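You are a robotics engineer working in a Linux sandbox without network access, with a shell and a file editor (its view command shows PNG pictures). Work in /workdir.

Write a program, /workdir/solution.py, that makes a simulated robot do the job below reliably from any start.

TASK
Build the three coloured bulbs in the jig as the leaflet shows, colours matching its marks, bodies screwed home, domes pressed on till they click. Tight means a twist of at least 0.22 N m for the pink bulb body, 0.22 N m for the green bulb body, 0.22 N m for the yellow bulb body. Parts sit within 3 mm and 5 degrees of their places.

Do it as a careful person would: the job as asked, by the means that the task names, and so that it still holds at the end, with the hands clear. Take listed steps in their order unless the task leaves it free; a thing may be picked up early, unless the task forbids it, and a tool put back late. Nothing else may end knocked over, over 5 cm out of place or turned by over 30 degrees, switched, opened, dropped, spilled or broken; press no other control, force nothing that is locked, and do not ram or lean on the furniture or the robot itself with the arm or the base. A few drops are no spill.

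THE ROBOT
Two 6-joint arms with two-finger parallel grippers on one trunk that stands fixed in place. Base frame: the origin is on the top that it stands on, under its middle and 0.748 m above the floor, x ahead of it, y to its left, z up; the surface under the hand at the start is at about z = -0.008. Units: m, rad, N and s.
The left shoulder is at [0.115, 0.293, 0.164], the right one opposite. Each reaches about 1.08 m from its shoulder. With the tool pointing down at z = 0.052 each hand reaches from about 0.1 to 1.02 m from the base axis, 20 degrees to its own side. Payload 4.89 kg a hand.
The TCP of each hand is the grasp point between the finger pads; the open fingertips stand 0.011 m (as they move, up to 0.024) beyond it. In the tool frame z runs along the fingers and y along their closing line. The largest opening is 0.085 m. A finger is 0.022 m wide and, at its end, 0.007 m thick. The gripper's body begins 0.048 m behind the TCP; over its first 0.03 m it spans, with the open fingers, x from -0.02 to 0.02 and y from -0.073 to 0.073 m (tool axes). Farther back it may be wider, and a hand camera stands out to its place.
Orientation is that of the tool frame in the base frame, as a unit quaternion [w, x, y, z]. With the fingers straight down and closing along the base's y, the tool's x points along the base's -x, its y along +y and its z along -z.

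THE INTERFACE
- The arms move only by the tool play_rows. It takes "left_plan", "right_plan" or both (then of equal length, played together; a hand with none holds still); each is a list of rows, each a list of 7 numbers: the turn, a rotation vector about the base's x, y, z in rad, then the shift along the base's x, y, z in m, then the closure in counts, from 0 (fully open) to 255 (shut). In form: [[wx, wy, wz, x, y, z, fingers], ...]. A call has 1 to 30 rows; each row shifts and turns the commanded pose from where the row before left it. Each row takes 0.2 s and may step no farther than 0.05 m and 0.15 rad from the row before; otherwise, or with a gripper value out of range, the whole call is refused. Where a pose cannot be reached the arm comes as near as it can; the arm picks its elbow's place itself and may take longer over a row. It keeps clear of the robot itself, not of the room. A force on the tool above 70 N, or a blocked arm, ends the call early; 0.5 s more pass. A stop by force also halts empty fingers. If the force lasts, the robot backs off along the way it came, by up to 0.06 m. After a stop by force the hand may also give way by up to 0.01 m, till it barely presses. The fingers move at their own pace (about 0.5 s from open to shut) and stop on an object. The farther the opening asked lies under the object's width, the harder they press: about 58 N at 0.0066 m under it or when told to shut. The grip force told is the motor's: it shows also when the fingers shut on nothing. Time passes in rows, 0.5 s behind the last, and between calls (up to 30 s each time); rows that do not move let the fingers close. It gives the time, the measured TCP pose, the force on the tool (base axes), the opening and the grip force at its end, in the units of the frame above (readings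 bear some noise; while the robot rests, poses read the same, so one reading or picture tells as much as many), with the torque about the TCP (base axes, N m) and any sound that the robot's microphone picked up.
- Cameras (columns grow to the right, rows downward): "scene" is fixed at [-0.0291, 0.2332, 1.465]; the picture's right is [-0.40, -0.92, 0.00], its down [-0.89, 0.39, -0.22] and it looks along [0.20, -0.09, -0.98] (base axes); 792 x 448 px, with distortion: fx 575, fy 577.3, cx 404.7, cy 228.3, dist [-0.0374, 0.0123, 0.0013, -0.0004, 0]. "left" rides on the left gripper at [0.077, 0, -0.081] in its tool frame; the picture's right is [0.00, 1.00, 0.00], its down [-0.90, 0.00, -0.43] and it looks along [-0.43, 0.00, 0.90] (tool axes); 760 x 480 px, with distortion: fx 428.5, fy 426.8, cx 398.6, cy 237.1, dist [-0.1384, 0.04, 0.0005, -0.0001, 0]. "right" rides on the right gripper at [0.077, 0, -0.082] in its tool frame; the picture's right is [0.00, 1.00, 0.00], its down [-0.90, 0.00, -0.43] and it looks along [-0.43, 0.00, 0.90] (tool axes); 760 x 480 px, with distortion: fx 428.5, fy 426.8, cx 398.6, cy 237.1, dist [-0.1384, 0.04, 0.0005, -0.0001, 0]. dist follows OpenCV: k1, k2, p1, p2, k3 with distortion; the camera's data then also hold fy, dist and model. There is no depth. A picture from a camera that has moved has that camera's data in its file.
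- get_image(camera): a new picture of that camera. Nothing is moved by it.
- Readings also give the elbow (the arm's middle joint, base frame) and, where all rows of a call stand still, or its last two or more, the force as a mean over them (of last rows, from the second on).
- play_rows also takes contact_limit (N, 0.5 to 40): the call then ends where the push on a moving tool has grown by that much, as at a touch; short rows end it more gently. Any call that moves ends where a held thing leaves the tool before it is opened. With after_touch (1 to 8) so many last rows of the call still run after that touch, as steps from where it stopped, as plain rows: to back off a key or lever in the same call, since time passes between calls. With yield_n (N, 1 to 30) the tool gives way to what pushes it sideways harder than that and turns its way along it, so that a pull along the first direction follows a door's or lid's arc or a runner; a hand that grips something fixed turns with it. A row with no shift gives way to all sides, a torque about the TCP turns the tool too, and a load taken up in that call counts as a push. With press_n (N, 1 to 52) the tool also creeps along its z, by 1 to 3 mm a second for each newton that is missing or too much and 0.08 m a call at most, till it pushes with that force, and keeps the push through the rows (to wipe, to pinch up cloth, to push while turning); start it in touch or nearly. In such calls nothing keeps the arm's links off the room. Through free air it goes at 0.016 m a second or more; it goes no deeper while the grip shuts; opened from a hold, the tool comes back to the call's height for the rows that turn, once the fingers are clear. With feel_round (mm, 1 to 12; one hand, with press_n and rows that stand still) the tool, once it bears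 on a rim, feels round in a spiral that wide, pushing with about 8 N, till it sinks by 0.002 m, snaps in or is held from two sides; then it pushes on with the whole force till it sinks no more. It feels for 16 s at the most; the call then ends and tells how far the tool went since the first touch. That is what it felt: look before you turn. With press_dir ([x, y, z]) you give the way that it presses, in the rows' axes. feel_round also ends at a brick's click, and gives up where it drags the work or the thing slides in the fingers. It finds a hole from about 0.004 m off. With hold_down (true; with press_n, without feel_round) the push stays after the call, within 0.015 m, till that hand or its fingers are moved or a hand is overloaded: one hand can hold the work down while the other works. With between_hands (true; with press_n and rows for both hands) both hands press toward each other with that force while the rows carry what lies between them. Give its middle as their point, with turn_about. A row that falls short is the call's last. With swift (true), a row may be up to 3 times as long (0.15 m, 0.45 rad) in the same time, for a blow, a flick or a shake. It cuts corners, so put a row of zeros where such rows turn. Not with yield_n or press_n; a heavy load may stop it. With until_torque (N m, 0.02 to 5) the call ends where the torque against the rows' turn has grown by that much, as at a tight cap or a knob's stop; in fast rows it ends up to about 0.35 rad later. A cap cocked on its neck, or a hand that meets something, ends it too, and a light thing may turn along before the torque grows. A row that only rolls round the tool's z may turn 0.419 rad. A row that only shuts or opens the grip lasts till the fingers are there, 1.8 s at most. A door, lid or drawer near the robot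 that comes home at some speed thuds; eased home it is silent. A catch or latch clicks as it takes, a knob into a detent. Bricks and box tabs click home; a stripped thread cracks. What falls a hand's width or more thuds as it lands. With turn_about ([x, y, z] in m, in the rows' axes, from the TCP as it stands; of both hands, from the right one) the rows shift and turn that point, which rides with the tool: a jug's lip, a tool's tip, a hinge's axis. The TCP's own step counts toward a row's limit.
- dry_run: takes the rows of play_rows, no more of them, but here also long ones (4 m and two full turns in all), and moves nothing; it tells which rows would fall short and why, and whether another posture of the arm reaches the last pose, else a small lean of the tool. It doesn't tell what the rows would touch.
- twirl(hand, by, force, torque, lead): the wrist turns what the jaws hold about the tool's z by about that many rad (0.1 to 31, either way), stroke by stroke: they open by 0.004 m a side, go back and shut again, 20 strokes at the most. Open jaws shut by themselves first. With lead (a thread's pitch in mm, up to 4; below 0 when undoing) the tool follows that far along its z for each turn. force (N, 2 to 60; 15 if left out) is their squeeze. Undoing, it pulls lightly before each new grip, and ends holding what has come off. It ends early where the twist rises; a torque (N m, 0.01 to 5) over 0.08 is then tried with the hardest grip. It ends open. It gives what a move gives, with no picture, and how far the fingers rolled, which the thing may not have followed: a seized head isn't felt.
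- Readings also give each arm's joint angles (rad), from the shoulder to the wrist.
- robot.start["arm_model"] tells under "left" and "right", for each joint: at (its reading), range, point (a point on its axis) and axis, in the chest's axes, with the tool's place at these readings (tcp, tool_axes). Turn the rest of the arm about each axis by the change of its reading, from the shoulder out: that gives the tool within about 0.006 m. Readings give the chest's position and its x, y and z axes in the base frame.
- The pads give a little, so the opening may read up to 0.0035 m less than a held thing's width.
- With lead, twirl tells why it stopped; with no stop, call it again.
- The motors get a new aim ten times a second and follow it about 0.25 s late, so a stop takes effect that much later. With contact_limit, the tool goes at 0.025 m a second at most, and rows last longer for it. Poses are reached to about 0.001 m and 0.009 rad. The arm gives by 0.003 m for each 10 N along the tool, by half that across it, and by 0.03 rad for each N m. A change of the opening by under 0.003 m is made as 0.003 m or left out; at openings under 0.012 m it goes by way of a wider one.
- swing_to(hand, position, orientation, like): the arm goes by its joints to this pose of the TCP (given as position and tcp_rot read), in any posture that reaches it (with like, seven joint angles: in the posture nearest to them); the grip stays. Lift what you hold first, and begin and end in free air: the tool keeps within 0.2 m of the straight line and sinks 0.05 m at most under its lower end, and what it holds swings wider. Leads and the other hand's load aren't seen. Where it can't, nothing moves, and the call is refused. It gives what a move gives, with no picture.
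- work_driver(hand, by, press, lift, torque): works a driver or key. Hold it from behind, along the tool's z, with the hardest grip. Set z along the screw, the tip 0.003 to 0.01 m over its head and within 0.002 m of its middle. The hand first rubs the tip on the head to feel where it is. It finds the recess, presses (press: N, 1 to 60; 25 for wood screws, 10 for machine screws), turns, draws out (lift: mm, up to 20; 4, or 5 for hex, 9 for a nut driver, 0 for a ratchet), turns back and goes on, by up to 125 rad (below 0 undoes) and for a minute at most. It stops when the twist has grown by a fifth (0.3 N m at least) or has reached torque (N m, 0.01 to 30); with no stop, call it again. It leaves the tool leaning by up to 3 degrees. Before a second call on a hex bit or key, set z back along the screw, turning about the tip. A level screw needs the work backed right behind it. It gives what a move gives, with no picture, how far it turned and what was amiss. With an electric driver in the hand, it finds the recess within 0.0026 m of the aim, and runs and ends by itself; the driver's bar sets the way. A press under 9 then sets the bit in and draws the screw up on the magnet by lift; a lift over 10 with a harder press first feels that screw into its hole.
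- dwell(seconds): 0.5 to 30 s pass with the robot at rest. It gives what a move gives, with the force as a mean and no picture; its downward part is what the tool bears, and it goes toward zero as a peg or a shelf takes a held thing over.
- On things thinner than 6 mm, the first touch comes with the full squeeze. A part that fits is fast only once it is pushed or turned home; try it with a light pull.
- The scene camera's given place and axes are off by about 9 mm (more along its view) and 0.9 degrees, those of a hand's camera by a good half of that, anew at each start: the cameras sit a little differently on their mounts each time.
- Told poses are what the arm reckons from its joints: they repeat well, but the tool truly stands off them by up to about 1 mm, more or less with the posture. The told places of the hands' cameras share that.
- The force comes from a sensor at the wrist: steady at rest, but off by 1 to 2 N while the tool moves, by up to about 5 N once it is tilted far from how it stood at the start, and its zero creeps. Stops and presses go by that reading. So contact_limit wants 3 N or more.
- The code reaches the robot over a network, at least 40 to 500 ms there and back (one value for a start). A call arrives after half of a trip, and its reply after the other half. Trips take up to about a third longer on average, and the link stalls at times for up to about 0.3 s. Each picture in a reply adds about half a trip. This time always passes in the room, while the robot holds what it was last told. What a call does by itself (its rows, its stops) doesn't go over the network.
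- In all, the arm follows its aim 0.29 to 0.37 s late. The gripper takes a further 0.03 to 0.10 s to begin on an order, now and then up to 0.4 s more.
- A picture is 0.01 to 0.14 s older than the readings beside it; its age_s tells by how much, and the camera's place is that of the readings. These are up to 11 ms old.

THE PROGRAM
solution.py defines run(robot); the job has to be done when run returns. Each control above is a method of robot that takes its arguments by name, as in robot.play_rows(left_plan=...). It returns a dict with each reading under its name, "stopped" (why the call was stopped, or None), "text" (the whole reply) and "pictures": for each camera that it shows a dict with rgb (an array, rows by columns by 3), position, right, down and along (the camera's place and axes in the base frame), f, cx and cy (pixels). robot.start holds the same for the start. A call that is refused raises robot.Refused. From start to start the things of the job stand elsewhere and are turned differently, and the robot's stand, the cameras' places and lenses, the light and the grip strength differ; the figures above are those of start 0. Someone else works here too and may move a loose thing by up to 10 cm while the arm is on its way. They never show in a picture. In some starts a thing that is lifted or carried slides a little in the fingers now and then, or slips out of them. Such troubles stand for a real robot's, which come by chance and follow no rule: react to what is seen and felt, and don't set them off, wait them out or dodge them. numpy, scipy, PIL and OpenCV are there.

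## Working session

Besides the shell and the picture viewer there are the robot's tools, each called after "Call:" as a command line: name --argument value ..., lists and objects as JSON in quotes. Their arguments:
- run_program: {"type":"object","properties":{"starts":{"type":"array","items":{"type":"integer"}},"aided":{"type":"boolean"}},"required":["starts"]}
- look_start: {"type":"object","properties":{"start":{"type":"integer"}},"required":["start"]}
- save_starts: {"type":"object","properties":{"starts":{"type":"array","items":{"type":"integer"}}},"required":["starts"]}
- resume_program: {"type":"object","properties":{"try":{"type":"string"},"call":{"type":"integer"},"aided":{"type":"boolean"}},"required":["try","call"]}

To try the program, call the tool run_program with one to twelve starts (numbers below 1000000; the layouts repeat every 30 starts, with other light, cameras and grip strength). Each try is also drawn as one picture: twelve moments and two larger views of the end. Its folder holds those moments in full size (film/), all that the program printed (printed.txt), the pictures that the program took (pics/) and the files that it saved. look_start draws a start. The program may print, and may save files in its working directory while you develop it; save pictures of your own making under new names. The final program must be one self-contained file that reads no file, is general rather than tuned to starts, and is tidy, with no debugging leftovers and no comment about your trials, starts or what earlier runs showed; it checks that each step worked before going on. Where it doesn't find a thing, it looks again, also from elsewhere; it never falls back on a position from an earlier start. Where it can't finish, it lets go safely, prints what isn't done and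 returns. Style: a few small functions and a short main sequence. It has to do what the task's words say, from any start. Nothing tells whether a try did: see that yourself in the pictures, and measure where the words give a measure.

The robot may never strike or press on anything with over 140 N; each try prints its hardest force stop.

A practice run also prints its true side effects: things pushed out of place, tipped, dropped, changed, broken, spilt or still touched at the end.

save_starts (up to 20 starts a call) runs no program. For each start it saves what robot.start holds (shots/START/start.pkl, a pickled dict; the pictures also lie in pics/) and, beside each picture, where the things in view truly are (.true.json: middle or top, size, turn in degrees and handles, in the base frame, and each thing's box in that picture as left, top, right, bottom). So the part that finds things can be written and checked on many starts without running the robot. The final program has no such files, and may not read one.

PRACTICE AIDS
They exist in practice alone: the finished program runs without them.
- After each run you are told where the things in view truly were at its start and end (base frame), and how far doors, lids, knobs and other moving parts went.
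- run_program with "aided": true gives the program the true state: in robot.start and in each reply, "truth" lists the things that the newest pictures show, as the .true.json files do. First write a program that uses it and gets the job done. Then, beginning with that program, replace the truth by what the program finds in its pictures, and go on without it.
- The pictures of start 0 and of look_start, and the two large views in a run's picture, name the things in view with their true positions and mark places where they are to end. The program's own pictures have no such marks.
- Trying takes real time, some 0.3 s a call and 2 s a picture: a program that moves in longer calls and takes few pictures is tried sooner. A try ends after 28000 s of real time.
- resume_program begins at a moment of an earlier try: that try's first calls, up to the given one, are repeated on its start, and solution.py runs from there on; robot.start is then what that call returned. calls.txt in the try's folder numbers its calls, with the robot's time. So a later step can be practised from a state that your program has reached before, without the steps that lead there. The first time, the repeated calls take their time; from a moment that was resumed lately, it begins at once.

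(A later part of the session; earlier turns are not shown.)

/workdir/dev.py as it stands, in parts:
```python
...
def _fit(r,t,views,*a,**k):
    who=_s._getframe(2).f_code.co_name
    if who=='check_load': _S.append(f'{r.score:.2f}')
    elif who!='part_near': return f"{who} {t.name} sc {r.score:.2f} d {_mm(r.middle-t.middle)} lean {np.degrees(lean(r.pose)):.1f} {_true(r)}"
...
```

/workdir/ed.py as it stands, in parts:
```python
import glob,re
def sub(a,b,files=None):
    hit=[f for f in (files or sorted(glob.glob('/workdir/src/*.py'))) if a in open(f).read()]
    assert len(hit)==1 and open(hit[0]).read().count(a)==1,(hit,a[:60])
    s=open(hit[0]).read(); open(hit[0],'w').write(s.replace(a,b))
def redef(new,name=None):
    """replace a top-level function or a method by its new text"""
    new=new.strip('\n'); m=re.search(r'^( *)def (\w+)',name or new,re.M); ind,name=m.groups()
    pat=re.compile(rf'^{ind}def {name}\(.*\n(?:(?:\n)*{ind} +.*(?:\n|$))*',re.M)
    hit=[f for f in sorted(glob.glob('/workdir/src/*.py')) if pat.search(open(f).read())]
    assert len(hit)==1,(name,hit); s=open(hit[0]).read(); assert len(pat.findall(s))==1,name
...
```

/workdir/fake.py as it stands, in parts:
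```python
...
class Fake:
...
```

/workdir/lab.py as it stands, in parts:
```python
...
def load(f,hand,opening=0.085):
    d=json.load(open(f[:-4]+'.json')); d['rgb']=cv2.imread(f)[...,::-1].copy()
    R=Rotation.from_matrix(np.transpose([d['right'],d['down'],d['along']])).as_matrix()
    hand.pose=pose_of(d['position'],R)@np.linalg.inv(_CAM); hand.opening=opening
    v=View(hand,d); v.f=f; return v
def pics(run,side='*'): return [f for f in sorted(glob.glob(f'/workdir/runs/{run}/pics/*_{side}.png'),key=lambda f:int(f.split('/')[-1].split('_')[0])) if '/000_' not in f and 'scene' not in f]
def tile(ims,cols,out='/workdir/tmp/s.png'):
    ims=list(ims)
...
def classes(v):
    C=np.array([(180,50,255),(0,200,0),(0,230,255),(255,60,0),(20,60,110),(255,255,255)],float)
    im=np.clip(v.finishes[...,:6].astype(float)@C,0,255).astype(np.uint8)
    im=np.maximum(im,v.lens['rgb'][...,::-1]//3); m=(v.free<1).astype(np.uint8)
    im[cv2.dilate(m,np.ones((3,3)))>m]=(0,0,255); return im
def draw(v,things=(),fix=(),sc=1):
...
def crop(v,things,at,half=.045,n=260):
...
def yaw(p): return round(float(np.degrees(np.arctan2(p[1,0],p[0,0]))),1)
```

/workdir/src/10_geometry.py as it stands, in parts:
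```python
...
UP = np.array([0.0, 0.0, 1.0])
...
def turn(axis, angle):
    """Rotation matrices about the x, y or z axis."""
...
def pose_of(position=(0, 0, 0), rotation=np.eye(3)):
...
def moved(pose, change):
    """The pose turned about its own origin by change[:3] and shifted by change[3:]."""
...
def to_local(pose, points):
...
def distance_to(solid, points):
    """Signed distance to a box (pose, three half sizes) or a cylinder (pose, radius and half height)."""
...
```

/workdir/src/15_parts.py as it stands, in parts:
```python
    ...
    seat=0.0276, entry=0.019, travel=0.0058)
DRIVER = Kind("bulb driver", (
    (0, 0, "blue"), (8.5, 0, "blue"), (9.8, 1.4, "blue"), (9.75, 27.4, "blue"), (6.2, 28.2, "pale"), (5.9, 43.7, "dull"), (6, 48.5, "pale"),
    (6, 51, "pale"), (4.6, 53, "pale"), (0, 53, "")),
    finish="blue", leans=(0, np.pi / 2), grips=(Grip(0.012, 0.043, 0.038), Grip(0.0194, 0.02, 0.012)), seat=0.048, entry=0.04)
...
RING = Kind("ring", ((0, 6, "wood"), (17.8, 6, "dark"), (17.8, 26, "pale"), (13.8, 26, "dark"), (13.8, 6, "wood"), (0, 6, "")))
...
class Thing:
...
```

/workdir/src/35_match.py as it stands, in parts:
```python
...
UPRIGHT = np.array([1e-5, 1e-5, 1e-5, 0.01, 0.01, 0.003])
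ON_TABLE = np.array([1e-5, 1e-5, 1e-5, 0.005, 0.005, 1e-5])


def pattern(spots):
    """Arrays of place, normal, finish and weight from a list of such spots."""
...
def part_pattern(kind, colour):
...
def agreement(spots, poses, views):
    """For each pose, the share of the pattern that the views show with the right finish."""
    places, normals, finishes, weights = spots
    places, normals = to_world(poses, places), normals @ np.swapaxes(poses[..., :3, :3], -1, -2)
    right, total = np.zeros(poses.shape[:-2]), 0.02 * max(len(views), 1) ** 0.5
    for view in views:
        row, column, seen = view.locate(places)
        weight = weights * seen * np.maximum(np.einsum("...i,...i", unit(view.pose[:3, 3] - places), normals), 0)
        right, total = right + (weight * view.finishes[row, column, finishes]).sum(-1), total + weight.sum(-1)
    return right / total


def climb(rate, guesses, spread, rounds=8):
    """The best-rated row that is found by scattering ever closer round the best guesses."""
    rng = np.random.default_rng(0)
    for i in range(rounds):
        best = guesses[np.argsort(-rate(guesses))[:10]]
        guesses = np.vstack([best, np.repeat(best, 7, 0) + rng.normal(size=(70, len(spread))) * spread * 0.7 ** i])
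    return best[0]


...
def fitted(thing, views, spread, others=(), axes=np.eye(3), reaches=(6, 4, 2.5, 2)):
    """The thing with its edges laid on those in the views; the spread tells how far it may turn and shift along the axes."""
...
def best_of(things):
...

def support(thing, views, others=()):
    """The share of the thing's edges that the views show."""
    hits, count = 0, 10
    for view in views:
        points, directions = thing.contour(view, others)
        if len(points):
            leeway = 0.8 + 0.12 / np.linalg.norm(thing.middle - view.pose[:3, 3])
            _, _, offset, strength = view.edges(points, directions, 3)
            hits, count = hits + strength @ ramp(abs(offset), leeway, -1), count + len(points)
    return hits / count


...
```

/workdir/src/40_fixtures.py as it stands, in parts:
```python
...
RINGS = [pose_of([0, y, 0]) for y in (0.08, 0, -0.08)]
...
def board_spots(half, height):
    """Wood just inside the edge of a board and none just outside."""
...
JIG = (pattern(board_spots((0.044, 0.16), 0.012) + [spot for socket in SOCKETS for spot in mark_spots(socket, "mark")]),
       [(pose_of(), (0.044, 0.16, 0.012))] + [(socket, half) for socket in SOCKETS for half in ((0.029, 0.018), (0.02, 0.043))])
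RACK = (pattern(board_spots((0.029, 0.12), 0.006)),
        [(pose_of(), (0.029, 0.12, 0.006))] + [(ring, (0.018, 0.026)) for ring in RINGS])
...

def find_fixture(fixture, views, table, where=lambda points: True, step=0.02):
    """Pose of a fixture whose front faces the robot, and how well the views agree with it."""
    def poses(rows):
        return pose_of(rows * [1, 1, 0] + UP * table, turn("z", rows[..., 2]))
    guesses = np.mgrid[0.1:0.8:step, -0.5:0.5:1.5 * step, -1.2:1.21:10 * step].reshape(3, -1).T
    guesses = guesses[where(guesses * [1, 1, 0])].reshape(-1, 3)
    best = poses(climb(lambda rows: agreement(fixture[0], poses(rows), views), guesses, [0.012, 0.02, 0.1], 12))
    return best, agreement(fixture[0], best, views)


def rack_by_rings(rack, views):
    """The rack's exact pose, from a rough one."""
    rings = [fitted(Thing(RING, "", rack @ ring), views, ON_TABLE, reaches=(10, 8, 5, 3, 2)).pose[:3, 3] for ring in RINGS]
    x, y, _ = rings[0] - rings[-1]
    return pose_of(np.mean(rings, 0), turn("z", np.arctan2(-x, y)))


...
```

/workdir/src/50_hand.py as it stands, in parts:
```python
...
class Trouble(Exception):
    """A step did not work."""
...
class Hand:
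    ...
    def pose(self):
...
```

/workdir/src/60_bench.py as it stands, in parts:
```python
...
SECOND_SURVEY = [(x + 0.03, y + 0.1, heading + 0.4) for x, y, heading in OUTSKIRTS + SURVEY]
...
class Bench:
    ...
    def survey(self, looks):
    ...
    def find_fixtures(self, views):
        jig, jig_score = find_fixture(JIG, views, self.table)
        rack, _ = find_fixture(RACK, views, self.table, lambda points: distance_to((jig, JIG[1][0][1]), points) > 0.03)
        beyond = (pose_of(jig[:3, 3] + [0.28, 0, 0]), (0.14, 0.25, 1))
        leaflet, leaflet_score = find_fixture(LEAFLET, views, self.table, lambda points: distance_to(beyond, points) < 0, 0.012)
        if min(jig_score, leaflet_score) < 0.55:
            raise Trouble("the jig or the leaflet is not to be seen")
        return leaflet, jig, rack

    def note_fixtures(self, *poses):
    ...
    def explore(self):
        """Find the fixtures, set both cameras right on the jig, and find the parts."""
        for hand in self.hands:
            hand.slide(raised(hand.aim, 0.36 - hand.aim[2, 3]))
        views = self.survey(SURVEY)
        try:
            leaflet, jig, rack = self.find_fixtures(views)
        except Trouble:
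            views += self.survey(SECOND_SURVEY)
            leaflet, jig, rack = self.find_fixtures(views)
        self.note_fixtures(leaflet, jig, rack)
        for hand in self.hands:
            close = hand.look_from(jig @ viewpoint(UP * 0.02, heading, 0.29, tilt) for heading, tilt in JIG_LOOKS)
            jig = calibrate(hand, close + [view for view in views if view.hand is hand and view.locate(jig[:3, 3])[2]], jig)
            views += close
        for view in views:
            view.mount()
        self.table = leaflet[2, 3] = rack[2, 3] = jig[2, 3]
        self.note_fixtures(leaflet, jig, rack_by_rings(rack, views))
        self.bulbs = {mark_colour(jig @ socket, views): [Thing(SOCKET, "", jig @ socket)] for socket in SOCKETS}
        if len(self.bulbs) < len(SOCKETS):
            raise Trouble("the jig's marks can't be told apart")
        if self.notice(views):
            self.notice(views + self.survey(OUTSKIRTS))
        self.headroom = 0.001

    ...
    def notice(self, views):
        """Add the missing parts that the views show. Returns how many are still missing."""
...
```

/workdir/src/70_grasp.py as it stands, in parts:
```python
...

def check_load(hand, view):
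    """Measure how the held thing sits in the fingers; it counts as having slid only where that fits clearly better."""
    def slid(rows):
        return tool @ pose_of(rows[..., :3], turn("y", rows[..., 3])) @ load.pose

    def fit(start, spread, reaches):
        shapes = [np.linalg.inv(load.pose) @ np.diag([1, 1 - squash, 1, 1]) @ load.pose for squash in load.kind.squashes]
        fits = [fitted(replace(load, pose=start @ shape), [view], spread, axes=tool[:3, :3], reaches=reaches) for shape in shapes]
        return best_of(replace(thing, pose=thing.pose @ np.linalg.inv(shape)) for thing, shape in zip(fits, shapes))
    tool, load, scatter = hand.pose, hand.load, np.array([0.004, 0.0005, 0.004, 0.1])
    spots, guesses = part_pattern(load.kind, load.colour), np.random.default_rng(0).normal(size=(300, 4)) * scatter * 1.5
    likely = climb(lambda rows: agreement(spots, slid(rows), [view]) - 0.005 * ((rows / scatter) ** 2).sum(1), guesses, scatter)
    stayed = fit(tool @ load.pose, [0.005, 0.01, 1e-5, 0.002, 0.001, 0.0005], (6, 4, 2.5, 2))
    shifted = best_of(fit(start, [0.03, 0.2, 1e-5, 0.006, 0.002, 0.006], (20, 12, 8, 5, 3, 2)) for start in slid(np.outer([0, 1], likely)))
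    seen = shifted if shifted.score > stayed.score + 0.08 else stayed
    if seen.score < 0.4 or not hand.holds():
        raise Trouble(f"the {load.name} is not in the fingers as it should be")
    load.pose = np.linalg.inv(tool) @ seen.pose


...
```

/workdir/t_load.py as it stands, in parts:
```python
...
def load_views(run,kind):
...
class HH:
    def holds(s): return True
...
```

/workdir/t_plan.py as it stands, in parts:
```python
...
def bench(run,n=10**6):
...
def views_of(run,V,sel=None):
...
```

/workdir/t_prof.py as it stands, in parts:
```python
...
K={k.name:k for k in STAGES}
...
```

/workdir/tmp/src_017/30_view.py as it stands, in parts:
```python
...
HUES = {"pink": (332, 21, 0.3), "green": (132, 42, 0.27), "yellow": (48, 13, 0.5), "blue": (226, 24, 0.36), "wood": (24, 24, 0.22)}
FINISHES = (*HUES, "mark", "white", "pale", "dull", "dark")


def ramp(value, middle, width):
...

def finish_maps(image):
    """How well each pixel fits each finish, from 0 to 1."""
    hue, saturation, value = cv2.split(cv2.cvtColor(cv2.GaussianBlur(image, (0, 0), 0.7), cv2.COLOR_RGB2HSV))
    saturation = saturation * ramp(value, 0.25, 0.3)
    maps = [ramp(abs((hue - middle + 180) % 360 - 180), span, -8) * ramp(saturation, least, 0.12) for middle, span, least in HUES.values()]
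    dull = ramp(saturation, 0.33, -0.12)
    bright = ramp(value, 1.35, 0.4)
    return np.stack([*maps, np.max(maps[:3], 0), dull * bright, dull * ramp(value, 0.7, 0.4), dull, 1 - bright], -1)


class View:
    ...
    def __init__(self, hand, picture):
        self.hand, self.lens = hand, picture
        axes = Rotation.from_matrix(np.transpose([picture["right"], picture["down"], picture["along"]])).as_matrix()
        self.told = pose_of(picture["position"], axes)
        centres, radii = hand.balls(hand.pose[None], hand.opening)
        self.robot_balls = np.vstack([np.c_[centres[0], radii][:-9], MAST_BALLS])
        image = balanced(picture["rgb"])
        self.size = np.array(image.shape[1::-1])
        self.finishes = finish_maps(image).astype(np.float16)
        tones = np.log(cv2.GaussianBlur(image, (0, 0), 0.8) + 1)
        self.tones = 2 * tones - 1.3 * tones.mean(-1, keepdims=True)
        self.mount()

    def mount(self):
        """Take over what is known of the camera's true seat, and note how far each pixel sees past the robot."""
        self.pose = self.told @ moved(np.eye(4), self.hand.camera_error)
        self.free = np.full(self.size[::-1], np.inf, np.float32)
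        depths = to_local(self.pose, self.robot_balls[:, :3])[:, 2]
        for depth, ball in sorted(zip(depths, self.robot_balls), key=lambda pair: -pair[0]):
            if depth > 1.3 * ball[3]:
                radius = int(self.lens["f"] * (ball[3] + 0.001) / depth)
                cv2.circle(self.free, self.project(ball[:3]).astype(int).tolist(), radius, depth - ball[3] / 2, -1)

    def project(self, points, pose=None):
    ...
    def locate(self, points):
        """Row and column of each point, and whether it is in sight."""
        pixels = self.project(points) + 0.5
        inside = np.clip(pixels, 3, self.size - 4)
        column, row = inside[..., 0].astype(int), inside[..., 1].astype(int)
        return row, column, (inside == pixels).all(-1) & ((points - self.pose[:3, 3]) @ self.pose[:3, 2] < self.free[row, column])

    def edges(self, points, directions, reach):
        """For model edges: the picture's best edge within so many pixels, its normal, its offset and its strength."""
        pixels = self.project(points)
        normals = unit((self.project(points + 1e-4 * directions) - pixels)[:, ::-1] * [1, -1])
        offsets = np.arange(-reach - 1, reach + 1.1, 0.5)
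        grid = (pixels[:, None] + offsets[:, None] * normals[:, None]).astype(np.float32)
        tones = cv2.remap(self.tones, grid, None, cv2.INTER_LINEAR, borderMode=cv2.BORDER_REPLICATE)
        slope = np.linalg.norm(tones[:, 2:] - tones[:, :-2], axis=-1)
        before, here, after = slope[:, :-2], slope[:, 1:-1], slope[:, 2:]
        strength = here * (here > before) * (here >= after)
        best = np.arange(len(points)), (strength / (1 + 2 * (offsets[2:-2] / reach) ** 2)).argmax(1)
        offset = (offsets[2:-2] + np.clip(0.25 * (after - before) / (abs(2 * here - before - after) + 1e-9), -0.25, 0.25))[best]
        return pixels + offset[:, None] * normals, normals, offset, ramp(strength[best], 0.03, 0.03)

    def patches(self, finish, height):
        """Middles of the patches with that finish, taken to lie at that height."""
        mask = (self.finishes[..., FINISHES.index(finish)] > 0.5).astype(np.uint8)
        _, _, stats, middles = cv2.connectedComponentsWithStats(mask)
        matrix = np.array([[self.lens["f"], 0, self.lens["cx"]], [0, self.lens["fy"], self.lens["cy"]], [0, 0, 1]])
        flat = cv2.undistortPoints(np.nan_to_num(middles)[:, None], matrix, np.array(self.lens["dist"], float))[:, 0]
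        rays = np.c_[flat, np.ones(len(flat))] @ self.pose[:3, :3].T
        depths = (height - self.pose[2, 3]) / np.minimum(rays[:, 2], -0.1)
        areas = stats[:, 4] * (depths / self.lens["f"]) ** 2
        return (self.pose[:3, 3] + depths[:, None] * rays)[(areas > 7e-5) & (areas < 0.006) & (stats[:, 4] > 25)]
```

```bash
cd /workdir && sed -i "s/if who=='check_load': _S.append/if who in('check_load','fit'): _S.append/" dev.py; grep -n "==== bulb driver" runs/019_start31/log.txt; awk '/==== bulb driver/{c++} c>=3' runs/019_start31/log.txt | sed -e 's/| true \[[^]]*\]//; s/fitted //; s/bulb driver//' | cut -c1-130 | head -46; tail -3 runs/019_start31/printed.txt | cut -c1-100; sed -n 336,342p runs/019_start31/calls.txt
```

```text
104:  796.6 c256 plan_grasp ==== bulb driver [0.165 0.089 0.024] left tilt 0 open 0.034
118:  853.0 c277 plan_grasp ==== bulb driver [0.446 0.19  0.024] left tilt 0 open 0.034
132:  887.4 c294 plan_grasp ==== bulb driver [0.531 0.182 0.024] left tilt 0 open 0.034
  887.4 c294 plan_grasp ====  [0.531 0.182 0.024] left tilt 0 open 0.034
  893.6 c297 confirm  sc 0.88 d [0.2, -0.1, 0.0] lean 0.0  tilt 0 err [-0.1, -0.1, 0.5]
  898.6 c299 feel False off [0.1, -0.1, 0.1] F [-0.1  0.8  0.1]
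  898.6 c300 confirm  sc 0.87 d [0.3, 0.0, 0.0] lean 0.0  tilt 0 err [0.2, -0.1, 0.5]
  902.6 c302 close_on 0.012 80.1
  905.0 c303 feel False off [-0.0, 0.1, 0.2] F [-0.7  0.8  0. ]
  909.4 c305 fit  sc 0.77 d [-1.4, 0.8, -0.2] lean 0.4  tilt 0 err [-1.2, 0.5, 3.3]
  909.4 c305 fit  sc 0.79 d [-0.4, -0.3, -3.0] lean 0.1  tilt 0 err [-0.3, -0.6, 0.5]
  909.4 c305 fit  sc 0.62 d [-0.3, -0.4, 2.1] lean 3.5  tilt 0 err [0.9, -2.0, -0.4]
  909.4 c305 check_load  sc  lean 0.4 0.0116 80.2  tilt 0 err [-1.2, 0.5, 3.3]
  909.4 c305 seat_of yellow bulb body sc 0.86 d [0.8, -0.5, 0.0] lean 0.0  tilt 0 err [0.3, -0.6, -0.3]
  916.0 c307 feel True off [-0.3, 0.1, 4.8] F [-0.8  1.5 -0.7]
  920.8 c310 fit  sc 0.77 d [0.1, 0.3, -0.1] lean 0.3  tilt 1 err [-0.6, 0.5, 2.7]
  920.8 c310 fit  sc 0.79 d [1.1, -0.7, -2.8] lean 0.5  tilt 1 err [0.4, -0.5, -0.0]
  920.8 c310 fit  sc 0.79 d [-1.1, 1.2, 0.7] lean 0.9  tilt 1 err [1.2, -1.3, -2.1]
  920.8 c310 check_load  sc  lean 0.3 0.0116 80.5  tilt 1 err [-0.6, 0.5, 2.7]
  920.8 c310 seat_of yellow bulb body sc 0.87 d [0.9, -0.4, -0.0] lean 0.0  tilt 0 err [0.4, -0.5, -0.3]
  927.0 c312 feel False off [-0.1, 0.2, -0.3] F [-1.2  1.8 -0.4]
  929.4 c313 feel True off [-0.4, 0.1, 9.2] F [-1.3  1.7  0.1]
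  934.3 c316 fit  sc 0.77 d [0.1, -0.0, -0.1] lean 0.8  tilt 0 err [-0.4, 0.9, 3.2]
  934.3 c316 fit  sc 0.78 d [1.2, -1.3, -3.3] lean 0.2  tilt 0 err [0.7, -0.4, -0.0]
  934.3 c316 fit  sc 0.51 d [-0.5, 0.6, 4.4] lean 3.8  tilt 0 err [2.7, -2.8, -2.4]
  934.3 c316 check_load  sc  lean 0.8 0.0116 80.7  tilt 0 err [-0.4, 0.9, 3.2]
  934.3 c316 seat_of yellow bulb body sc 0.87 d [1.0, -0.3, 0.0] lean 0.0  tilt 0 err [0.5, -0.4, -0.3]
  940.7 c318 feel True off [-0.3, 1.1, 5.1] F [-0.5  1.1 -0.7]
  945.5 c321 fit  sc 0.75 d [-0.3, -0.2, -0.1] lean 0.4  tilt 1 err [-0.7, 0.8, 2.8]
  945.5 c321 fit  sc 0.78 d [0.7, -1.2, -2.9] lean 0.6  tilt 1 err [0.2, -0.3, 0.0]
  945.5 c321 fit  sc 0.60 d [-0.5, 0.1, 2.9] lean 3.8  tilt 1 err [1.9, -2.2, -1.4]
  945.5 c321 check_load  sc  lean 0.4 0.0116 80.7  tilt 1 err [-0.7, 0.8, 2.8]
  945.5 c321 seat_of yellow bulb body sc 0.87 d [0.8, -0.4, 0.0] lean 0.0  tilt 0 err [0.3, -0.5, -0.3]
  951.7 c323 feel False off [-0.7, 0.2, 0.3] F [-1.   0.8 -0.6]
  954.3 c324 feel True off [-0.8, -0.0, 10.5] F [-1.6  1.2  1. ]
  959.3 c327 fit  sc 0.76 d [0.0, 0.2, -0.1] lean 0.7  tilt 0 err [-1.1, 0.4, 3.0]
  959.3 c327 fit  sc 0.78 d [1.1, -0.9, -3.0] lean 0.3  tilt 0 err [-0.0, -0.7, 0.0]
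  959.3 c327 fit  sc 0.59 d [-0.7, 0.9, 4.7] lean 3.2  tilt 0 err [1.9, -2.7, -2.1]
  959.3 c327 check_load  sc  lean 0.7 0.0116 81.3  tilt 0 err [-1.1, 0.4, 3.0]
  959.3 c327 seat_of yellow bulb body sc 0.87 d [0.7, -0.3, 0.0] lean 0.0  tilt 0 err [0.3, -0.4, -0.3]
  965.7 c329 feel False off [0.6, 0.4, 0.7] F [-0.5  3.5  0.6]
  968.4 c330 feel True off [0.4, 0.6, 11.5] F [-0.2  1.8  0.8]
  973.5 c333 fit  sc 0.76 d [-0.2, -0.1, -0.1] lean 0.4  tilt 1 err [-0.8, 0.5, 3.1]
  973.5 c333 fit  sc 0.79 d [0.8, -1.2, -2.9] lean 0.6  tilt 1 err [0.2, -0.6, 0.3]
  973.5 c333 fit  sc 0.62 d [-1.0, 0.3, 2.3] lean 8.6  tilt 1 err [0.0, -0.5, 2.3]
  973.5 c333 check_load  sc  lean 0.4 0.0116 80.5  tilt 1 err [-0.8, 0.5, 3.1]
  973.5 c333 seat_of yellow bulb body sc 0.86 d [0.6, -0.3, 0.0] lean 0.0  tilt 0 err [0.2, -0.4, -0.3]
  979.7 c335 feel False off [-1.0, 1.0, 0.3] F [-2.9  3.   0.7]
  982.4 c336 feel True off [-1.2, 1.0, 12.1] F [-3.6  2.7  1.1]
Giving up the yellow bulb: the left hand did not arrive: out of reach.
Not done: the yellow bulb's bulb driver, the yellow bulb's heat sink, the yellow bulb's light disc, 
END leaflet moved 0.0 [5, 5, 1] cpu 112 wall 1549
336 982.4 s play_rows
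337 985.1 s play_rows
338 987.3 s play_rows
339 991.2 s play_rows
340 993.6 s play_rows
341 996.2 s play_rows
342 998.4 s play_rows
```

```bash
cd /workdir && cat > solution.py <<'E'
def run(robot):
    print(robot.start['text'][:900])
E
cat > tmp/b.py <<'E'
from t_load import *
run='019_start31'; V=pickle.load(open(f'runs/{run}/views.pkl','rb')); ims=[]
for w in views_of(run,V,lambda i,v:v['n'] in (94,99,305)):
    if w.v['load']: k,c,p=w.v['load']; t=Thing(K[k],c,w.v['pose']@p)
    else: t=[Thing(K[k],c,p) for k,c,p in w.v['things'] if k=='bulb body' and c=='pink'][0]
    ims.append(crop(w,[t],t.middle,.05,400))
tile(ims,3)
b,V=bench(run,333); print([(np.round(p[:3,3],3),h) for p,h in b.fixed[8:12]])
E
python - < tmp/b.py
```

```text
[(array([ 0.366,  0.019, -0.003]), (0.029, 0.12, 0.006)), (array([ 0.425,  0.073, -0.003]), (0.018, 0.026)), (array([ 0.366,  0.019, -0.003]), (0.018, 0.026)), (array([ 0.307, -0.036, -0.003]), (0.018, 0.026))]
```

Call:
resume_program --try "019_start31" --call 339

```text
start 31: the program ran to its end; ended at 991 s after 0 calls; force stops 0; side effects: lb driver pink is still touched; picture: runs/020_start31/film.png
truly, at the start (base frame, m): bulb driver middle [0.531, 0.182, 0.023], turned -2.0 degrees; heat sink middle [0.216, 0.163, 0.004], turned -90.0 degrees; pink light disc middle [0.219, -0.051, 0.003], turned 107.0 degrees; bulb driver middle [0.447, 0.191, 0.023], turned 24.0 degrees; heat sink middle [0.259, 0.255, 0.004], turned -59.0 degrees; green light disc middle [0.476, -0.217, 0.003], turned -22.0 degrees; bulb driver middle [0.165, 0.089, 0.023], turned -64.0 degrees; heat sink middle [0.528, 0.118, 0.004], turned -40.0 degrees; yellow light disc middle [0.169, -0.356, 0.003], turned -44.0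 degrees; pink bulb body middle [0.362, 0.189, 0.028], turned 6.0 degrees; pink bulb dome middle [0.589, -0.288, 0.018], turned -21.0 degrees; green bulb body middle [0.133, -0.009, 0.028], turned -127.0 degrees; green bulb dome middle [0.389, -0.202, 0.018], turned -99.0 degrees; yellow bulb body middle [0.476, -0.026, 0.028], turned -61.0 degrees; yellow bulb dome middle [0.322, -0.442, 0.018], turned -16.0 degrees; leaflet middle [0.704, 0.035, 0.13], turned -84.0 degrees
truly, at the end (base frame, m): bulb driver middle [0.443, -0.091, 0.05], turned -36.0 degrees; heat sink middle [0.216, 0.163, 0.004], turned -90.0 degrees; pink light disc middle [0.219, -0.051, 0.003], turned 107.0 degrees; bulb driver middle [0.313, -0.001, 0.072], turned -6.0 degrees; heat sink middle [0.259, 0.255, 0.004], turned -59.0 degrees; green light disc middle [0.476, -0.217, 0.003], turned -22.0 degrees; bulb driver middle [0.315, 0.099, 0.072], turned -48.0 degrees; heat sink middle [0.528, 0.118, 0.004], turned -40.0 degrees; pink bulb body middle [0.314, 0.099, 0.05], turned 171.0 degrees; pink bulb dome middle [0.589, -0.288, 0.018], turned -21.0 degrees; green bulb body middle [0.312, -0.001, 0.05], turned -52.0 degrees; yellow bulb body middle [0.31, -0.101, 0.05], turned 119.0 degrees; yellow bulb dome middle [0.322, -0.442, 0.018], turned -16.0 degrees; leaflet middle [0.704, 0.035, 0.13], turned -84.0 degrees
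t: 991.2
left_position: [0.4431, -0.0919, 0.0884]
left_tcp_rot: [-0.002, 0.382, 0.924, 0.003]
left_force: [-0.7, 1.4, 19.0]
left_mean force: [-0.65, 1.26, 17.17]
left_ft_torque: [-0.14, -0.05, 0.03]
left_opening: 0.0116
left_finger_force: 80.5
left_joint angles: [0.717, 0.48, 0.0, 1.658, 2.131, 1.574, -0.066]
left_elbow: [0.2028, 0.2861, 0.5411]
right_position: [-0.2087, -0.6756, 0.3092]
right_tcp_rot: [-0.001, 0.981, 0.192, -0.001]
right_force: [0.9, 1.9, 0.1]
right_mean force: [0.79, 1.91, -0.02]
right_ft_torque: [-0.24, 0.16, 0.01]
right_opening: 0.0684
right_finger_force: 0.1
right_joint angles: [-2.751, -0.351, 0.0, 1.953, 1.604, 1.573, 0.003]
right_elbow: [0.1981, -0.371, 0.5629]
left joints allow a turn about the tool's z of: [2.967, -2.967]
chest position: [-0.0002, -0.0, 0.1641]
chest axes: [[1.0, 0.0, 0.0003], [0.0, 1.0, -0.0001], [-0.0003, 0.0001, 1.0]]
```

```bash
cd /workdir && cp tmp/s.png tmp/s1.png; cat > t_rack.py <<'E'
from t_plan import *
ALL=[r for r in sorted(os.listdir('runs')) if os.path.exists(f'runs/{r}/views.pkl') and r>'015']
def explore_views(run):
    V=pickle.load(open(f'runs/{run}/views.pkl','rb')); W=views_of(run,V,lambda i,v:not v['things']); return V,W
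if __name__=='__main__':
  ims=[]
  for run in ALL:
    V,W=explore_views(run); F=V[-1]['fixed']
    if len(F)<12: continue
    rack=F[8][0]; s=[support(Thing(RING,'',rack@r),W) for r in RINGS]; print(run,rack[:2,3].round(3),np.round(s,2))
    if run=='019_start31':
        for w in sorted(W,key=lambda w:np.linalg.norm(w.project(np.array([.46,-.03,0]))-[400,180]))[:2]: ims+=[draw(w),classes(w)]
  tile(ims,2)
E
python t_rack.py
```

```text
015_start0 [0.406 0.015] [0.28 0.27 0.25]
015_start3 [0.424 0.085] [0.39 0.64 0.3 ]
015_start5 [0.424 0.01 ] [0.31 0.28 0.28]
015_start9 [ 0.441 -0.057] [0.38 0.46 0.31]
016_start15 [ 0.401 -0.085] [0.32 0.31 0.31]
016_start20 [ 0.385 -0.102] [0.47 0.39 0.27]
016_start3 [0.424 0.084] [0.36 0.63 0.43]
016_start9 [ 0.441 -0.058] [0.45 0.33 0.3 ]
017_start11 [0.425 0.085] [0.84 0.85 0.88]
017_start15 [ 0.4   -0.083] [0.72 0.7  0.62]
017_start17 [ 0.443 -0.007] [0.89 0.88 0.89]
017_start2 [0.408 0.19 ] [0.85 0.84 0.85]
017_start20 [ 0.387 -0.101] [0.84 0.83 0.82]
017_start22 [ 0.434 -0.158] [0.9  0.89 0.91]
017_start4 [0.393 0.034] [0.79 0.82 0.83]
017_start7 [0.381 0.082] [0.86 0.85 0.85]
019_start31 [0.366 0.019] [0.19 0.06 0.08]
019_start40 [0.429 0.099] [0.83 0.82 0.82]
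019_start66 [0.418 0.137] [0.89 0.88 0.9 ]
019_start94 [0.393 0.034] [0.8 0.8 0.8]
```

View /workdir/tmp/s.png

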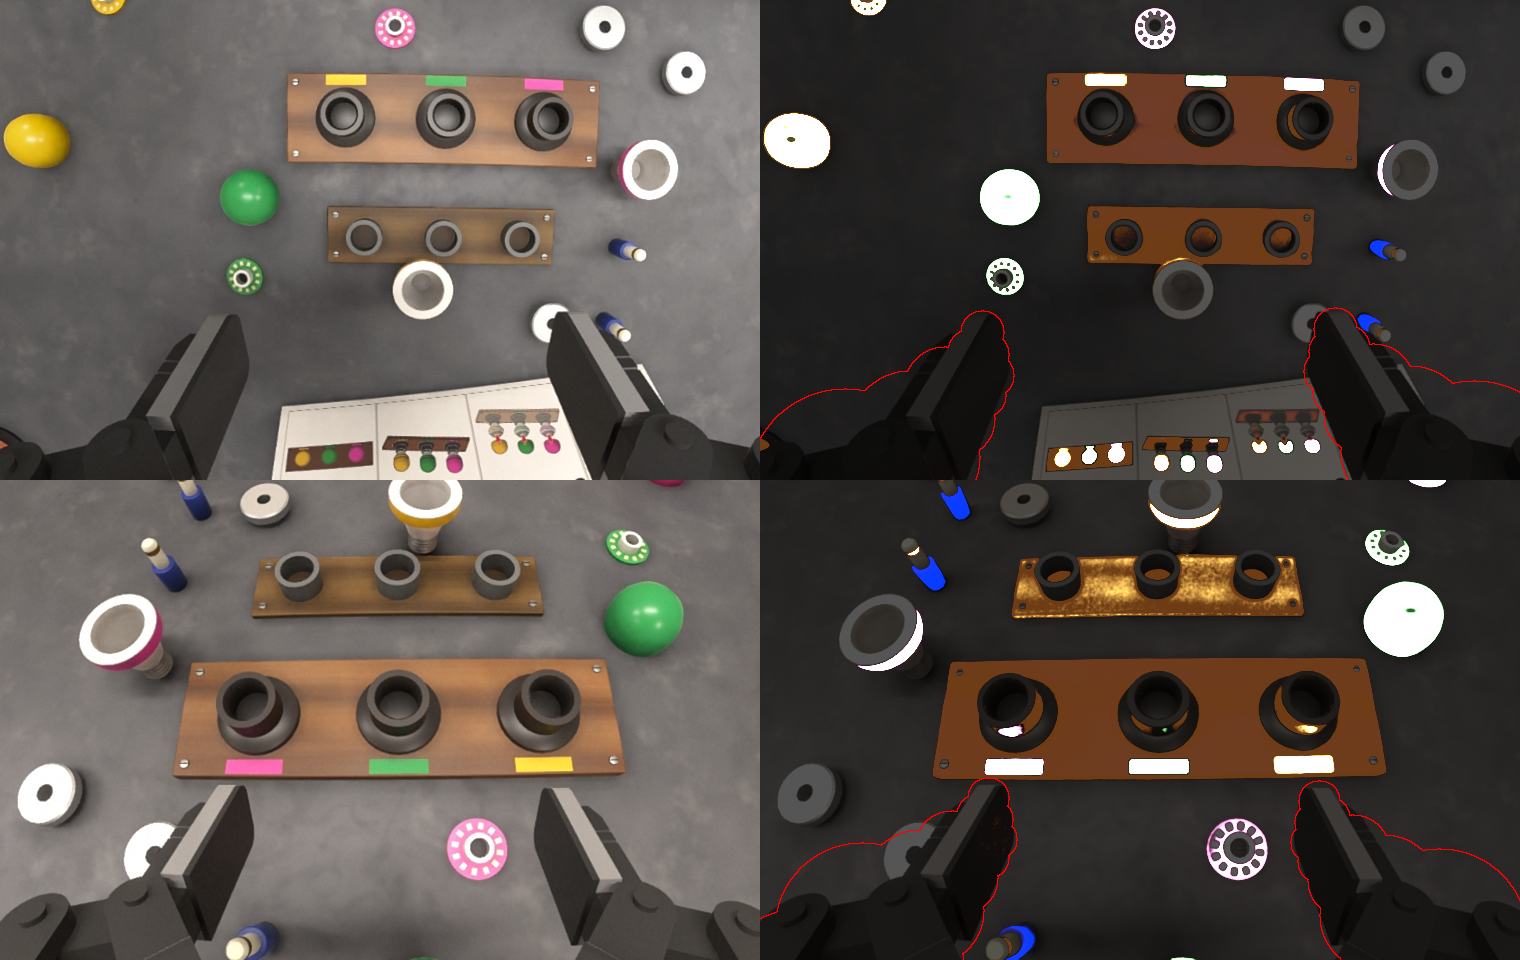

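View /workdir/tmp/s1.png

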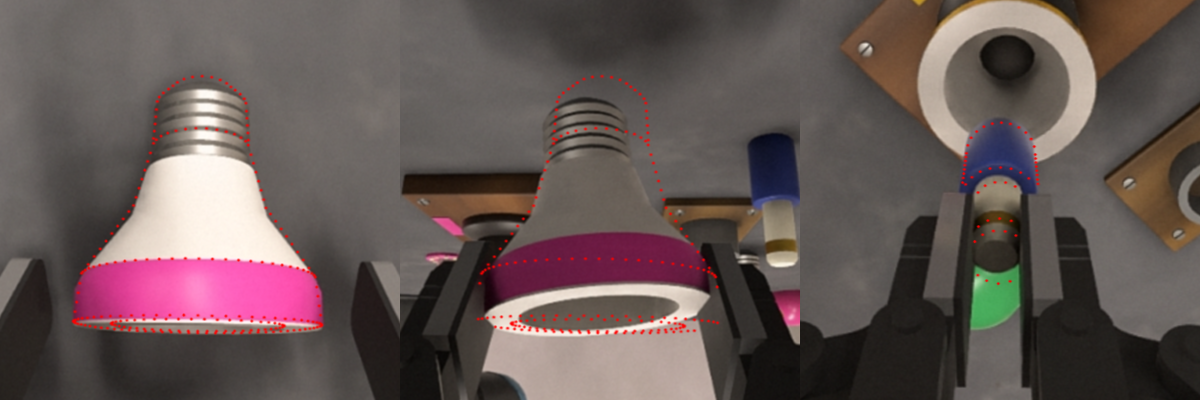

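```bash
cd /workdir
cat > tmp/m.py <<'E'
from t_rack import *
import resource
m=lambda:resource.getrusage(0).ru_maxrss//1024
print(m()); V,W=explore_views('019_start40'); print(len(W),m()); b=Bench(Fake(0)); t0=time.time(); b.find_fixtures(W[:14]); print(m(),time.time()-t0)
b.fixed=V[-1]['fixed']; b.table=V[-1]['table']; b.notice(W); print(m(),time.time()-t0,[round(float(t.score),2) for t in b.loose])
E
python - < tmp/m.py
cat > tmp/e.py <<'E'
from ed import *
redef('''
def shades_of(image):
    """Each pixel's hue, saturation and value as one number."""
    hsv = cv2.cvtColor(cv2.GaussianBlur(image, (0, 0), 0.7), cv2.COLOR_RGB2HSV)
    steps = np.minimum(hsv / SHADE_STEP, np.array(SHADES) - 1).astype(np.uint8)
    return np.ravel_multi_index(cv2.split(steps), SHADES).astype(np.uint16)


@cache
def finish_table():
    """How well each shade fits each finish, from 0 to 1."""
    hue, saturation, value = ((np.indices(SHADES).reshape(3, -1).T + 0.5) * SHADE_STEP).T
    saturation = saturation * ramp(value, 0.25, 0.3)
    hues = [ramp(abs((hue - middle + 180) % 360 - 180), span, -8) * ramp(saturation, least, 0.12)
            for middle, span, least in HUES.values()]
    dull, bright = ramp(saturation, 0.33, -0.12), ramp(value, 1.35, 0.4)
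    return np.stack([*hues, np.max(hues[:3], 0), dull * bright, dull * ramp(value, 0.7, 0.4), dull, 1 - bright], -1)
''','def finish_maps')
sub('''FINISHES = (*HUES, "mark", "white", "pale", "dull", "dark")
''','''FINISHES = (*HUES, "mark", "white", "pale", "dull", "dark")
SHADES, SHADE_STEP = (120, 27, 20), np.float32([3, 0.03, 0.08])
''')
sub('''        self.hand, self.lens = hand, picture
''','''        self.hand, self.lens = hand, {key: picture[key] for key in ("f", "fy", "cx", "cy", "dist")}
''')
sub('''        self.finishes = finish_maps(image).astype(np.float16)
''','''        self.shades = shades_of(image)
''')
sub('''        self.tones = 2 * tones - 1.3 * tones.mean(-1, keepdims=True)
''','''        self.tones = (2000 * tones - 1300 * tones.mean(-1, keepdims=True)).astype(np.int16)
''')
sub('''borderMode=cv2.BORDER_REPLICATE)
''','''borderMode=cv2.BORDER_REPLICATE) / 1000
''')
sub('''        self.free = np.full(self.size[::-1], np.inf, np.float32)
''','''        self.free_mm = np.full(self.size[::-1], 30000, np.int16)
''')
sub('''cv2.circle(self.free, self.project(ball[:3]).astype(int).tolist(), radius, depth - ball[3] / 2, -1)''',
    '''cv2.circle(self.free_mm, self.project(ball[:3]).astype(int).tolist(), radius, 1000 * (depth - ball[3] / 2), -1)''')
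sub('''        return row, column, (inside == pixels).all(-1) & ((points - self.pose[:3, 3]) @ self.pose[:3, 2] < self.free[row, column])''',
'''        depth = (points - self.pose[:3, 3]) @ self.pose[:3, 2]
        return row, column, (inside == pixels).all(-1) & (1000 * depth < self.free_mm[row, column])''')
sub('''mask = (self.finishes[..., FINISHES.index(finish)] > 0.5).astype(np.uint8)''','''mask = np.uint8(finish_table()[:, FINISHES.index(finish)] > 0.5)[self.shades]''')
sub('''        right, total = right + (weight * view.finishes[row, column, finishes]).sum(-1), total + weight.sum(-1)
''','''        right = right + (weight * finish_table()[view.shades[row, column], finishes]).sum(-1)
        total = total + weight.sum(-1)
''')
sub('''RACK = (pattern(board_spots((0.029, 0.12), 0.006)),''','''RACK = (pattern(board_spots((0.029, 0.12), 0.006) + [((0, y, 0.006), UP, "wood", 2) for y in (-0.11, -0.04, 0.04, 0.11)]),''')
redef('''
def find_rack(views, jig):
    """The rack's pose: roughly by its board, then exactly by its rings."""
    def by_jig(points):
        return abs(distance_to((jig, JIG[1][0][1]), points) - 0.09) < 0.06
    rack, _ = find_fixture(RACK, views, jig[2, 3], by_jig, 0.012)
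    rings = [fitted(Thing(RING, "", rack @ ring), views, ON_TABLE, reaches=(10, 8, 5, 3, 2)).pose[:3, 3] for ring in RINGS]
    x, y, _ = rings[0] - rings[-1]
    return pose_of(np.mean(rings, 0), turn("z", np.arctan2(-x, y)))
''','def rack_by_rings')
sub('''        rack, _ = find_fixture(RACK, views, self.table, lambda points: distance_to((jig, JIG[1][0][1]), points) > 0.03)
''','')
sub('''        return leaflet, jig, rack
''','''        return leaflet, jig
''')
sub('''        try:
            leaflet, jig, rack = self.find_fixtures(views)
        except Trouble:
            views += self.survey(SECOND_SURVEY)
            leaflet, jig, rack = self.find_fixtures(views)
        self.note_fixtures(leaflet, jig, rack)
''','''        try:
            leaflet, jig = self.find_fixtures(views)
        except Trouble:
            views += self.survey(SECOND_SURVEY)
            leaflet, jig = self.find_fixtures(views)
        self.note_fixtures(leaflet, jig)
''')
sub('''        self.table = leaflet[2, 3] = rack[2, 3] = jig[2, 3]
        self.note_fixtures(leaflet, jig, rack_by_rings(rack, views))
''','''        self.table = leaflet[2, 3] = jig[2, 3]
        self.note_fixtures(leaflet, jig, find_rack([view for view in views if view.locate(jig[:3, 3])[2]], jig))
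''')
sub('''where=lambda points: True, step=0.02)''','''where=lambda points: True, step=0.015)''')
sub('''        best = guesses[np.argsort(-rate(guesses))[:10]]
''','''        ratings = np.concatenate([rate(guesses[first:first + 1000]) for first in range(0, len(guesses), 1000)])
        best = guesses[np.argsort(-ratings)[:10]]
''')
E
python - < tmp/e.py; sed -i "s/v=View(hand,d); v.f=f/v=View(hand,d); v.f=f/; s/v.lens\['rgb'\]\[...,::-1\]/cv2.imread(v.f)/g; s/v.finishes\[...,:6\]/finish_table()[v.shades][...,:6]/" lab.py; python - < tmp/m.py
cat > tmp/b.py <<'E'
from t_rack import *
for run in ALL[int(sys.argv[1])::2]:
    V,W=explore_views(run); F=V[-1]['fixed']; jig=F[1][0]; t0=time.time(); j2,js=find_fixture(JIG,W[:14],-.005)
    rack=find_rack([v for v in W if v.locate(jig[:3,3])[2]],jig)
    print(run,'jig %.2f'%js,((j2-jig)[:2,3]*1000).round(),to_local(jig,rack[:3,3])[:2].round(3),round(yaw(rack)-yaw(jig)),np.round([support(Thing(RING,'',rack@r),W) for r in RINGS],2),'%.0fs'%(time.time()-t0))
E
(python - 0 < tmp/b.py & python - 1 < tmp/b.py; wait)
```

```text
84
27 490
638 4.442413806915283
638 26.45707392692566 [0.94, 0.8, 0.67, 0.75, 0.77, 0.8, 0.71, 0.8, 0.86, 0.81, 0.81, 0.69, 0.67, 0.66]
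84
27 214
220 4.484678030014038
228 24.63920783996582 [0.94, 0.8, 0.67, 0.74, 0.77, 0.8, 0.7, 0.8, 0.87, 0.81, 0.81, 0.7, 0.67, 0.65]
015_start3 jig 0.92 [-5. -1.] [ 0.119 -0.004] -1 [0.71 0.7  0.67] 6s
015_start9 jig 0.90 [-2. -3.] [ 0.119 -0.   ] 0 [0.5  0.5  0.47] 6s
016_start20 jig 0.92 [ 0. -1.] [0.122 0.001] 0 [0.6  0.68 0.63] 6s
016_start9 jig 0.91 [-2. -2.] [0.119 0.001] 0 [0.55 0.58 0.53] 6s
017_start15 jig 0.91 [-2. -3.] [ 0.12 -0.  ] 0 [0.72 0.71 0.62] 6s
017_start2 jig 0.91 [-4.  3.] [0.12 0.  ] 0 [0.85 0.84 0.86] 6s
017_start22 jig 0.92 [-4.  1.] [ 0.12 -0.  ] 0 [0.9  0.89 0.91] 6s
017_start7 jig 0.92 [-1.  2.] [ 0.12 -0.  ] 0 [0.86 0.85 0.85] 6s
019_start40 jig 0.91 [-1.  5.] [ 0.12 -0.  ] 0 [0.83 0.82 0.82] 6s
019_start94 jig 0.90 [-3. -3.] [ 0.12 -0.  ] 0 [0.8  0.8  0.81] 6s
015_start0 jig 0.92 [-5.  1.] [0.117 0.001] -1 [0.46 0.49 0.57] 6s
015_start5 jig 0.89 [1. 2.] [0.123 0.003] 1 [0.63 0.69 0.67] 6s
016_start15 jig 0.92 [-1. -1.] [0.12 0.  ] 0 [0.56 0.6  0.56] 6s
016_start3 jig 0.92 [-6. -6.] [ 0.119 -0.005] -1 [0.71 0.72 0.69] 6s
017_start11 jig 0.87 [-1.  4.] [0.12 0.  ] 0 [0.84 0.85 0.87] 6s
017_start17 jig 0.94 [-3. -3.] [0.12 0.  ] 0 [0.89 0.88 0.89] 6s
017_start20 jig 0.92 [-2. -1.] [ 0.12 -0.  ] 0 [0.84 0.83 0.82] 6s
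017_start4 jig 0.88 [0. 2.] [0.12 0.  ] 0 [0.8  0.82 0.83] 6s
019_start31 jig 0.93 [-4.  2.] [0.12 0.  ] 0 [0.83 0.83 0.84] 6s
019_start66 jig 0.93 [-3.  2.] [ 0.12 -0.  ] 0 [0.89 0.88 0.9 ] 6s
```

```bash
cd /workdir && cat > tmp/e.py <<'E'
from ed import *
redef('''
def fit_load(hand, view, guess, spread, squashes, reaches=(16, 10, 6, 3, 2)):
    """The load, with its pose in the tool's frame, fitted to the view from a guess and scored strictly."""
    fits = []
    for squash in squashes:
        shape = np.linalg.inv(guess) @ np.diag([1, 1 - squash, 1, 1]) @ guess
        seen = fitted(replace(hand.load, pose=hand.pose @ guess @ shape), [view], spread, (), hand.pose[:3, :3], reaches)
        pose = np.linalg.inv(hand.pose) @ seen.pose @ np.linalg.inv(shape)
        fits.append(replace(seen, pose=pose, score=(seen.score + support(seen, [view], strictness=2.2)) / 2))
    return best_of(fits)


def slid_poses(hand, view):
    """Guesses at how the load has slid in the fingers, by its colours in the view."""
    def poses(rows):
        return pose_of(rows[..., 3:], Rotation.from_rotvec(rows[..., :3]).as_matrix()) @ hand.load.pose

    def rate(rows):
        return agreement(spots, hand.pose @ poses(rows), [view]) - 0.003 * ((rows / SLIDING) ** 2).sum(1)
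    spots, rng = part_pattern(hand.load.kind, hand.load.colour), np.random.default_rng(0)
    return (poses(climb(rate, rng.normal(size=(12, 6)) * SLIDING, SLIDING / 3, 1 + i % 4)) for i in range(40))


def check_load(hand, view):
    """Measure how the held thing sits in the fingers; it counts as having slid only where that fits better."""
    load, squashes = hand.load, hand.load.kind.squashes
    seen = fit_load(hand, view, load.pose, GRIPPED, squashes, (6, 4, 2.5, 2))
    slid = fit_load(hand, view, load.pose, SLIDING, squashes)
    if slid.score > seen.score + (0.01 if np.linalg.norm(slid.middle - seen.middle) > 0.0012 else 0.08):
        seen = slid
    for guess in slid_poses(hand, view) if seen.score < 0.85 else ():
        if fit_load(hand, view, guess, SLIDING, squashes[len(squashes) // 2:][:1]).score > 0.7 * seen.score:
            slid = fit_load(hand, view, guess, SLIDING, squashes)
            seen = slid if slid.score > seen.score + 0.04 else seen
    if seen.score < 0.4 or not hand.holds():
        raise Trouble(f"the {load.name} is not in the fingers as it should be")
    load.pose = seen.pose
''','def check_load')
sub('''def support(thing, views, others=()):''','''def support(thing, views, others=(), strictness=1.0):''')
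sub('''leeway = 0.8 + 0.12 / np.linalg.norm(thing.middle - view.pose[:3, 3])''','''leeway = (0.8 + 0.12 / np.linalg.norm(thing.middle - view.pose[:3, 3])) / strictness''')
sub('''ON_TABLE = np.array([1e-5, 1e-5, 1e-5, 0.005, 0.005, 1e-5])
''','''ON_TABLE = np.array([1e-5, 1e-5, 1e-5, 0.005, 0.005, 1e-5])
GRIPPED = np.array([0.005, 0.01, 1e-5, 0.002, 0.001, 0.0005])
SLIDING = np.array([0.04, 0.2, 0.04, 0.006, 0.002, 0.006])
''')
E
python - < tmp/e.py; cat > t_slip.py <<'E'
from t_load import *
import lab
rng=np.random.default_rng(0)
for kn in sys.argv[1:]:
  kind=globals()[kn]; E=[]; t0=time.time(); SC=[]
  for run in ['017_start11','017_start7','019_start94','019_start40','019_start66','017_start22']:
    for w in load_views(run,kind)[:3]:
        h=HH(); h.pose=w.v['pose']; k,c,p=w.v['load']; h.load=Thing(K[k],c,p.copy())
        ref=fit_load(h,w,p,GRIPPED,kind.squashes,(6,4,2.5,2)); SC.append(ref.score)
        for size in (0,.3,1):
            d=rng.uniform(-1,1,6)*[.03,.25,.03,.008,.001,.01]*size
            h.load=Thing(K[k],c,np.linalg.inv(moved(np.eye(4),d))@p)
            try: check_load(h,w); e=(h.load.pose-ref.pose)[:3,3]*1000
            except Trouble: e=np.full(3,99.)
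            E.append([np.hypot(*e[:2]),abs(e[2])])
  E=np.reshape(E,(-1,3,2)); print(kn,'%.1fs'%((time.time()-t0)/len(E)/3),'ref',np.percentile(SC,[0,50,100]).round(2))
  for i in range(3): print('  xy',np.sort(E[:,i,0])[[len(E)//2,-4,-3,-2,-1]].round(1),'z',np.sort(E[:,i,1])[[len(E)//2,-4,-3,-2,-1]].round(1))
E
(timeout 560 python t_slip.py BODY DRIVER & timeout 560 python t_slip.py SINK DISC; wait)
```

```text
SINK 1.0s ref [0.7  0.77 0.81]
  xy [0. 0. 0. 0. 0.] z [0. 0. 0. 0. 0.]
  xy [0.1 0.2 0.2 0.3 0.8] z [0.2 0.2 0.3 0.4 1. ]
  xy [0.2 0.3 0.3 0.3 0.4] z [0.2 0.3 0.3 0.4 0.5]
DISC 0.9s ref [0.56 0.67 0.79]
  xy [0.  0.  0.2 0.2 0.4] z [0.  0.  0.3 0.3 0.6]
  xy [0.2 0.4 0.4 0.6 0.7] z [0.3 0.6 0.6 0.8 1.1]
  xy [0.3 0.4 0.4 0.4 0.5] z [0.4 0.5 0.6 0.7 0.7]
BODY 1.3s ref [0.6  0.67 0.75]
  xy [0.  0.  0.  0.  1.6] z [0. 0. 0. 0. 1.]
  xy [0.2 0.7 0.7 0.7 1. ] z [0.1 0.4 0.5 0.5 0.5]
  xy [0.4 0.6 0.6 0.6 0.9] z [0.1 0.2 0.2 0.3 0.5]
DRIVER 0.9s ref [0.62 0.72 0.75]
  xy [0.  0.4 0.5 0.7 0.9] z [0.  1.5 1.5 2.1 2.2]
  xy [0.4 0.5 0.7 0.7 0.8] z [0.9 1.4 1.6 1.7 1.9]
  xy [0.5 0.7 0.7 1.  1.6] z [1.3 1.9 2.  2.3 4.3]
```

```bash
cd /workdir && cat > tmp/b.py <<'E'
from t_load import *
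ims=[]
for run in ['017_start11','019_start94','019_start40']:
    w=load_views(run,DRIVER)[0]; h=HH(); h.pose=w.v['pose']; k,c,p=w.v['load']; h.load=Thing(K[k],c,p.copy())
    a=fit_load(h,w,p,GRIPPED,(0,),(6,4,2.5,2)); b=fit_load(h,w,p,SLIDING,(0,)); print(a.score,b.score,(b.pose-a.pose)[:3,3])
    t=replace(a,pose=h.pose@a.pose); ims.append(crop(w,[t],t.middle+.005*UP,.022,450))
tile(ims,3)
E
python - < tmp/b.py;  timeout 500 python t_slip.py DOME
```

```text
0.7365355923286638 0.750361328632055 [-0.0004  0.0001  0.001 ]
0.7239652002472836 0.741681910071424 [-0.0002  0.0001  0.0009]
0.6187465919421091 0.6681551292189956 [-0.0007 -0.      0.0022]
DOME 2.6s ref [0.74 0.79 0.85]
  xy [0.  0.  0.  0.  0.5] z [0. 0. 0. 0. 0.]
  xy [0.3 0.4 0.5 0.5 1.4] z [0.1 0.2 0.2 0.2 0.7]
  xy [0.2 0.6 0.6 0.8 1.7] z [0.1 0.2 0.5 0.6 0.6]
```

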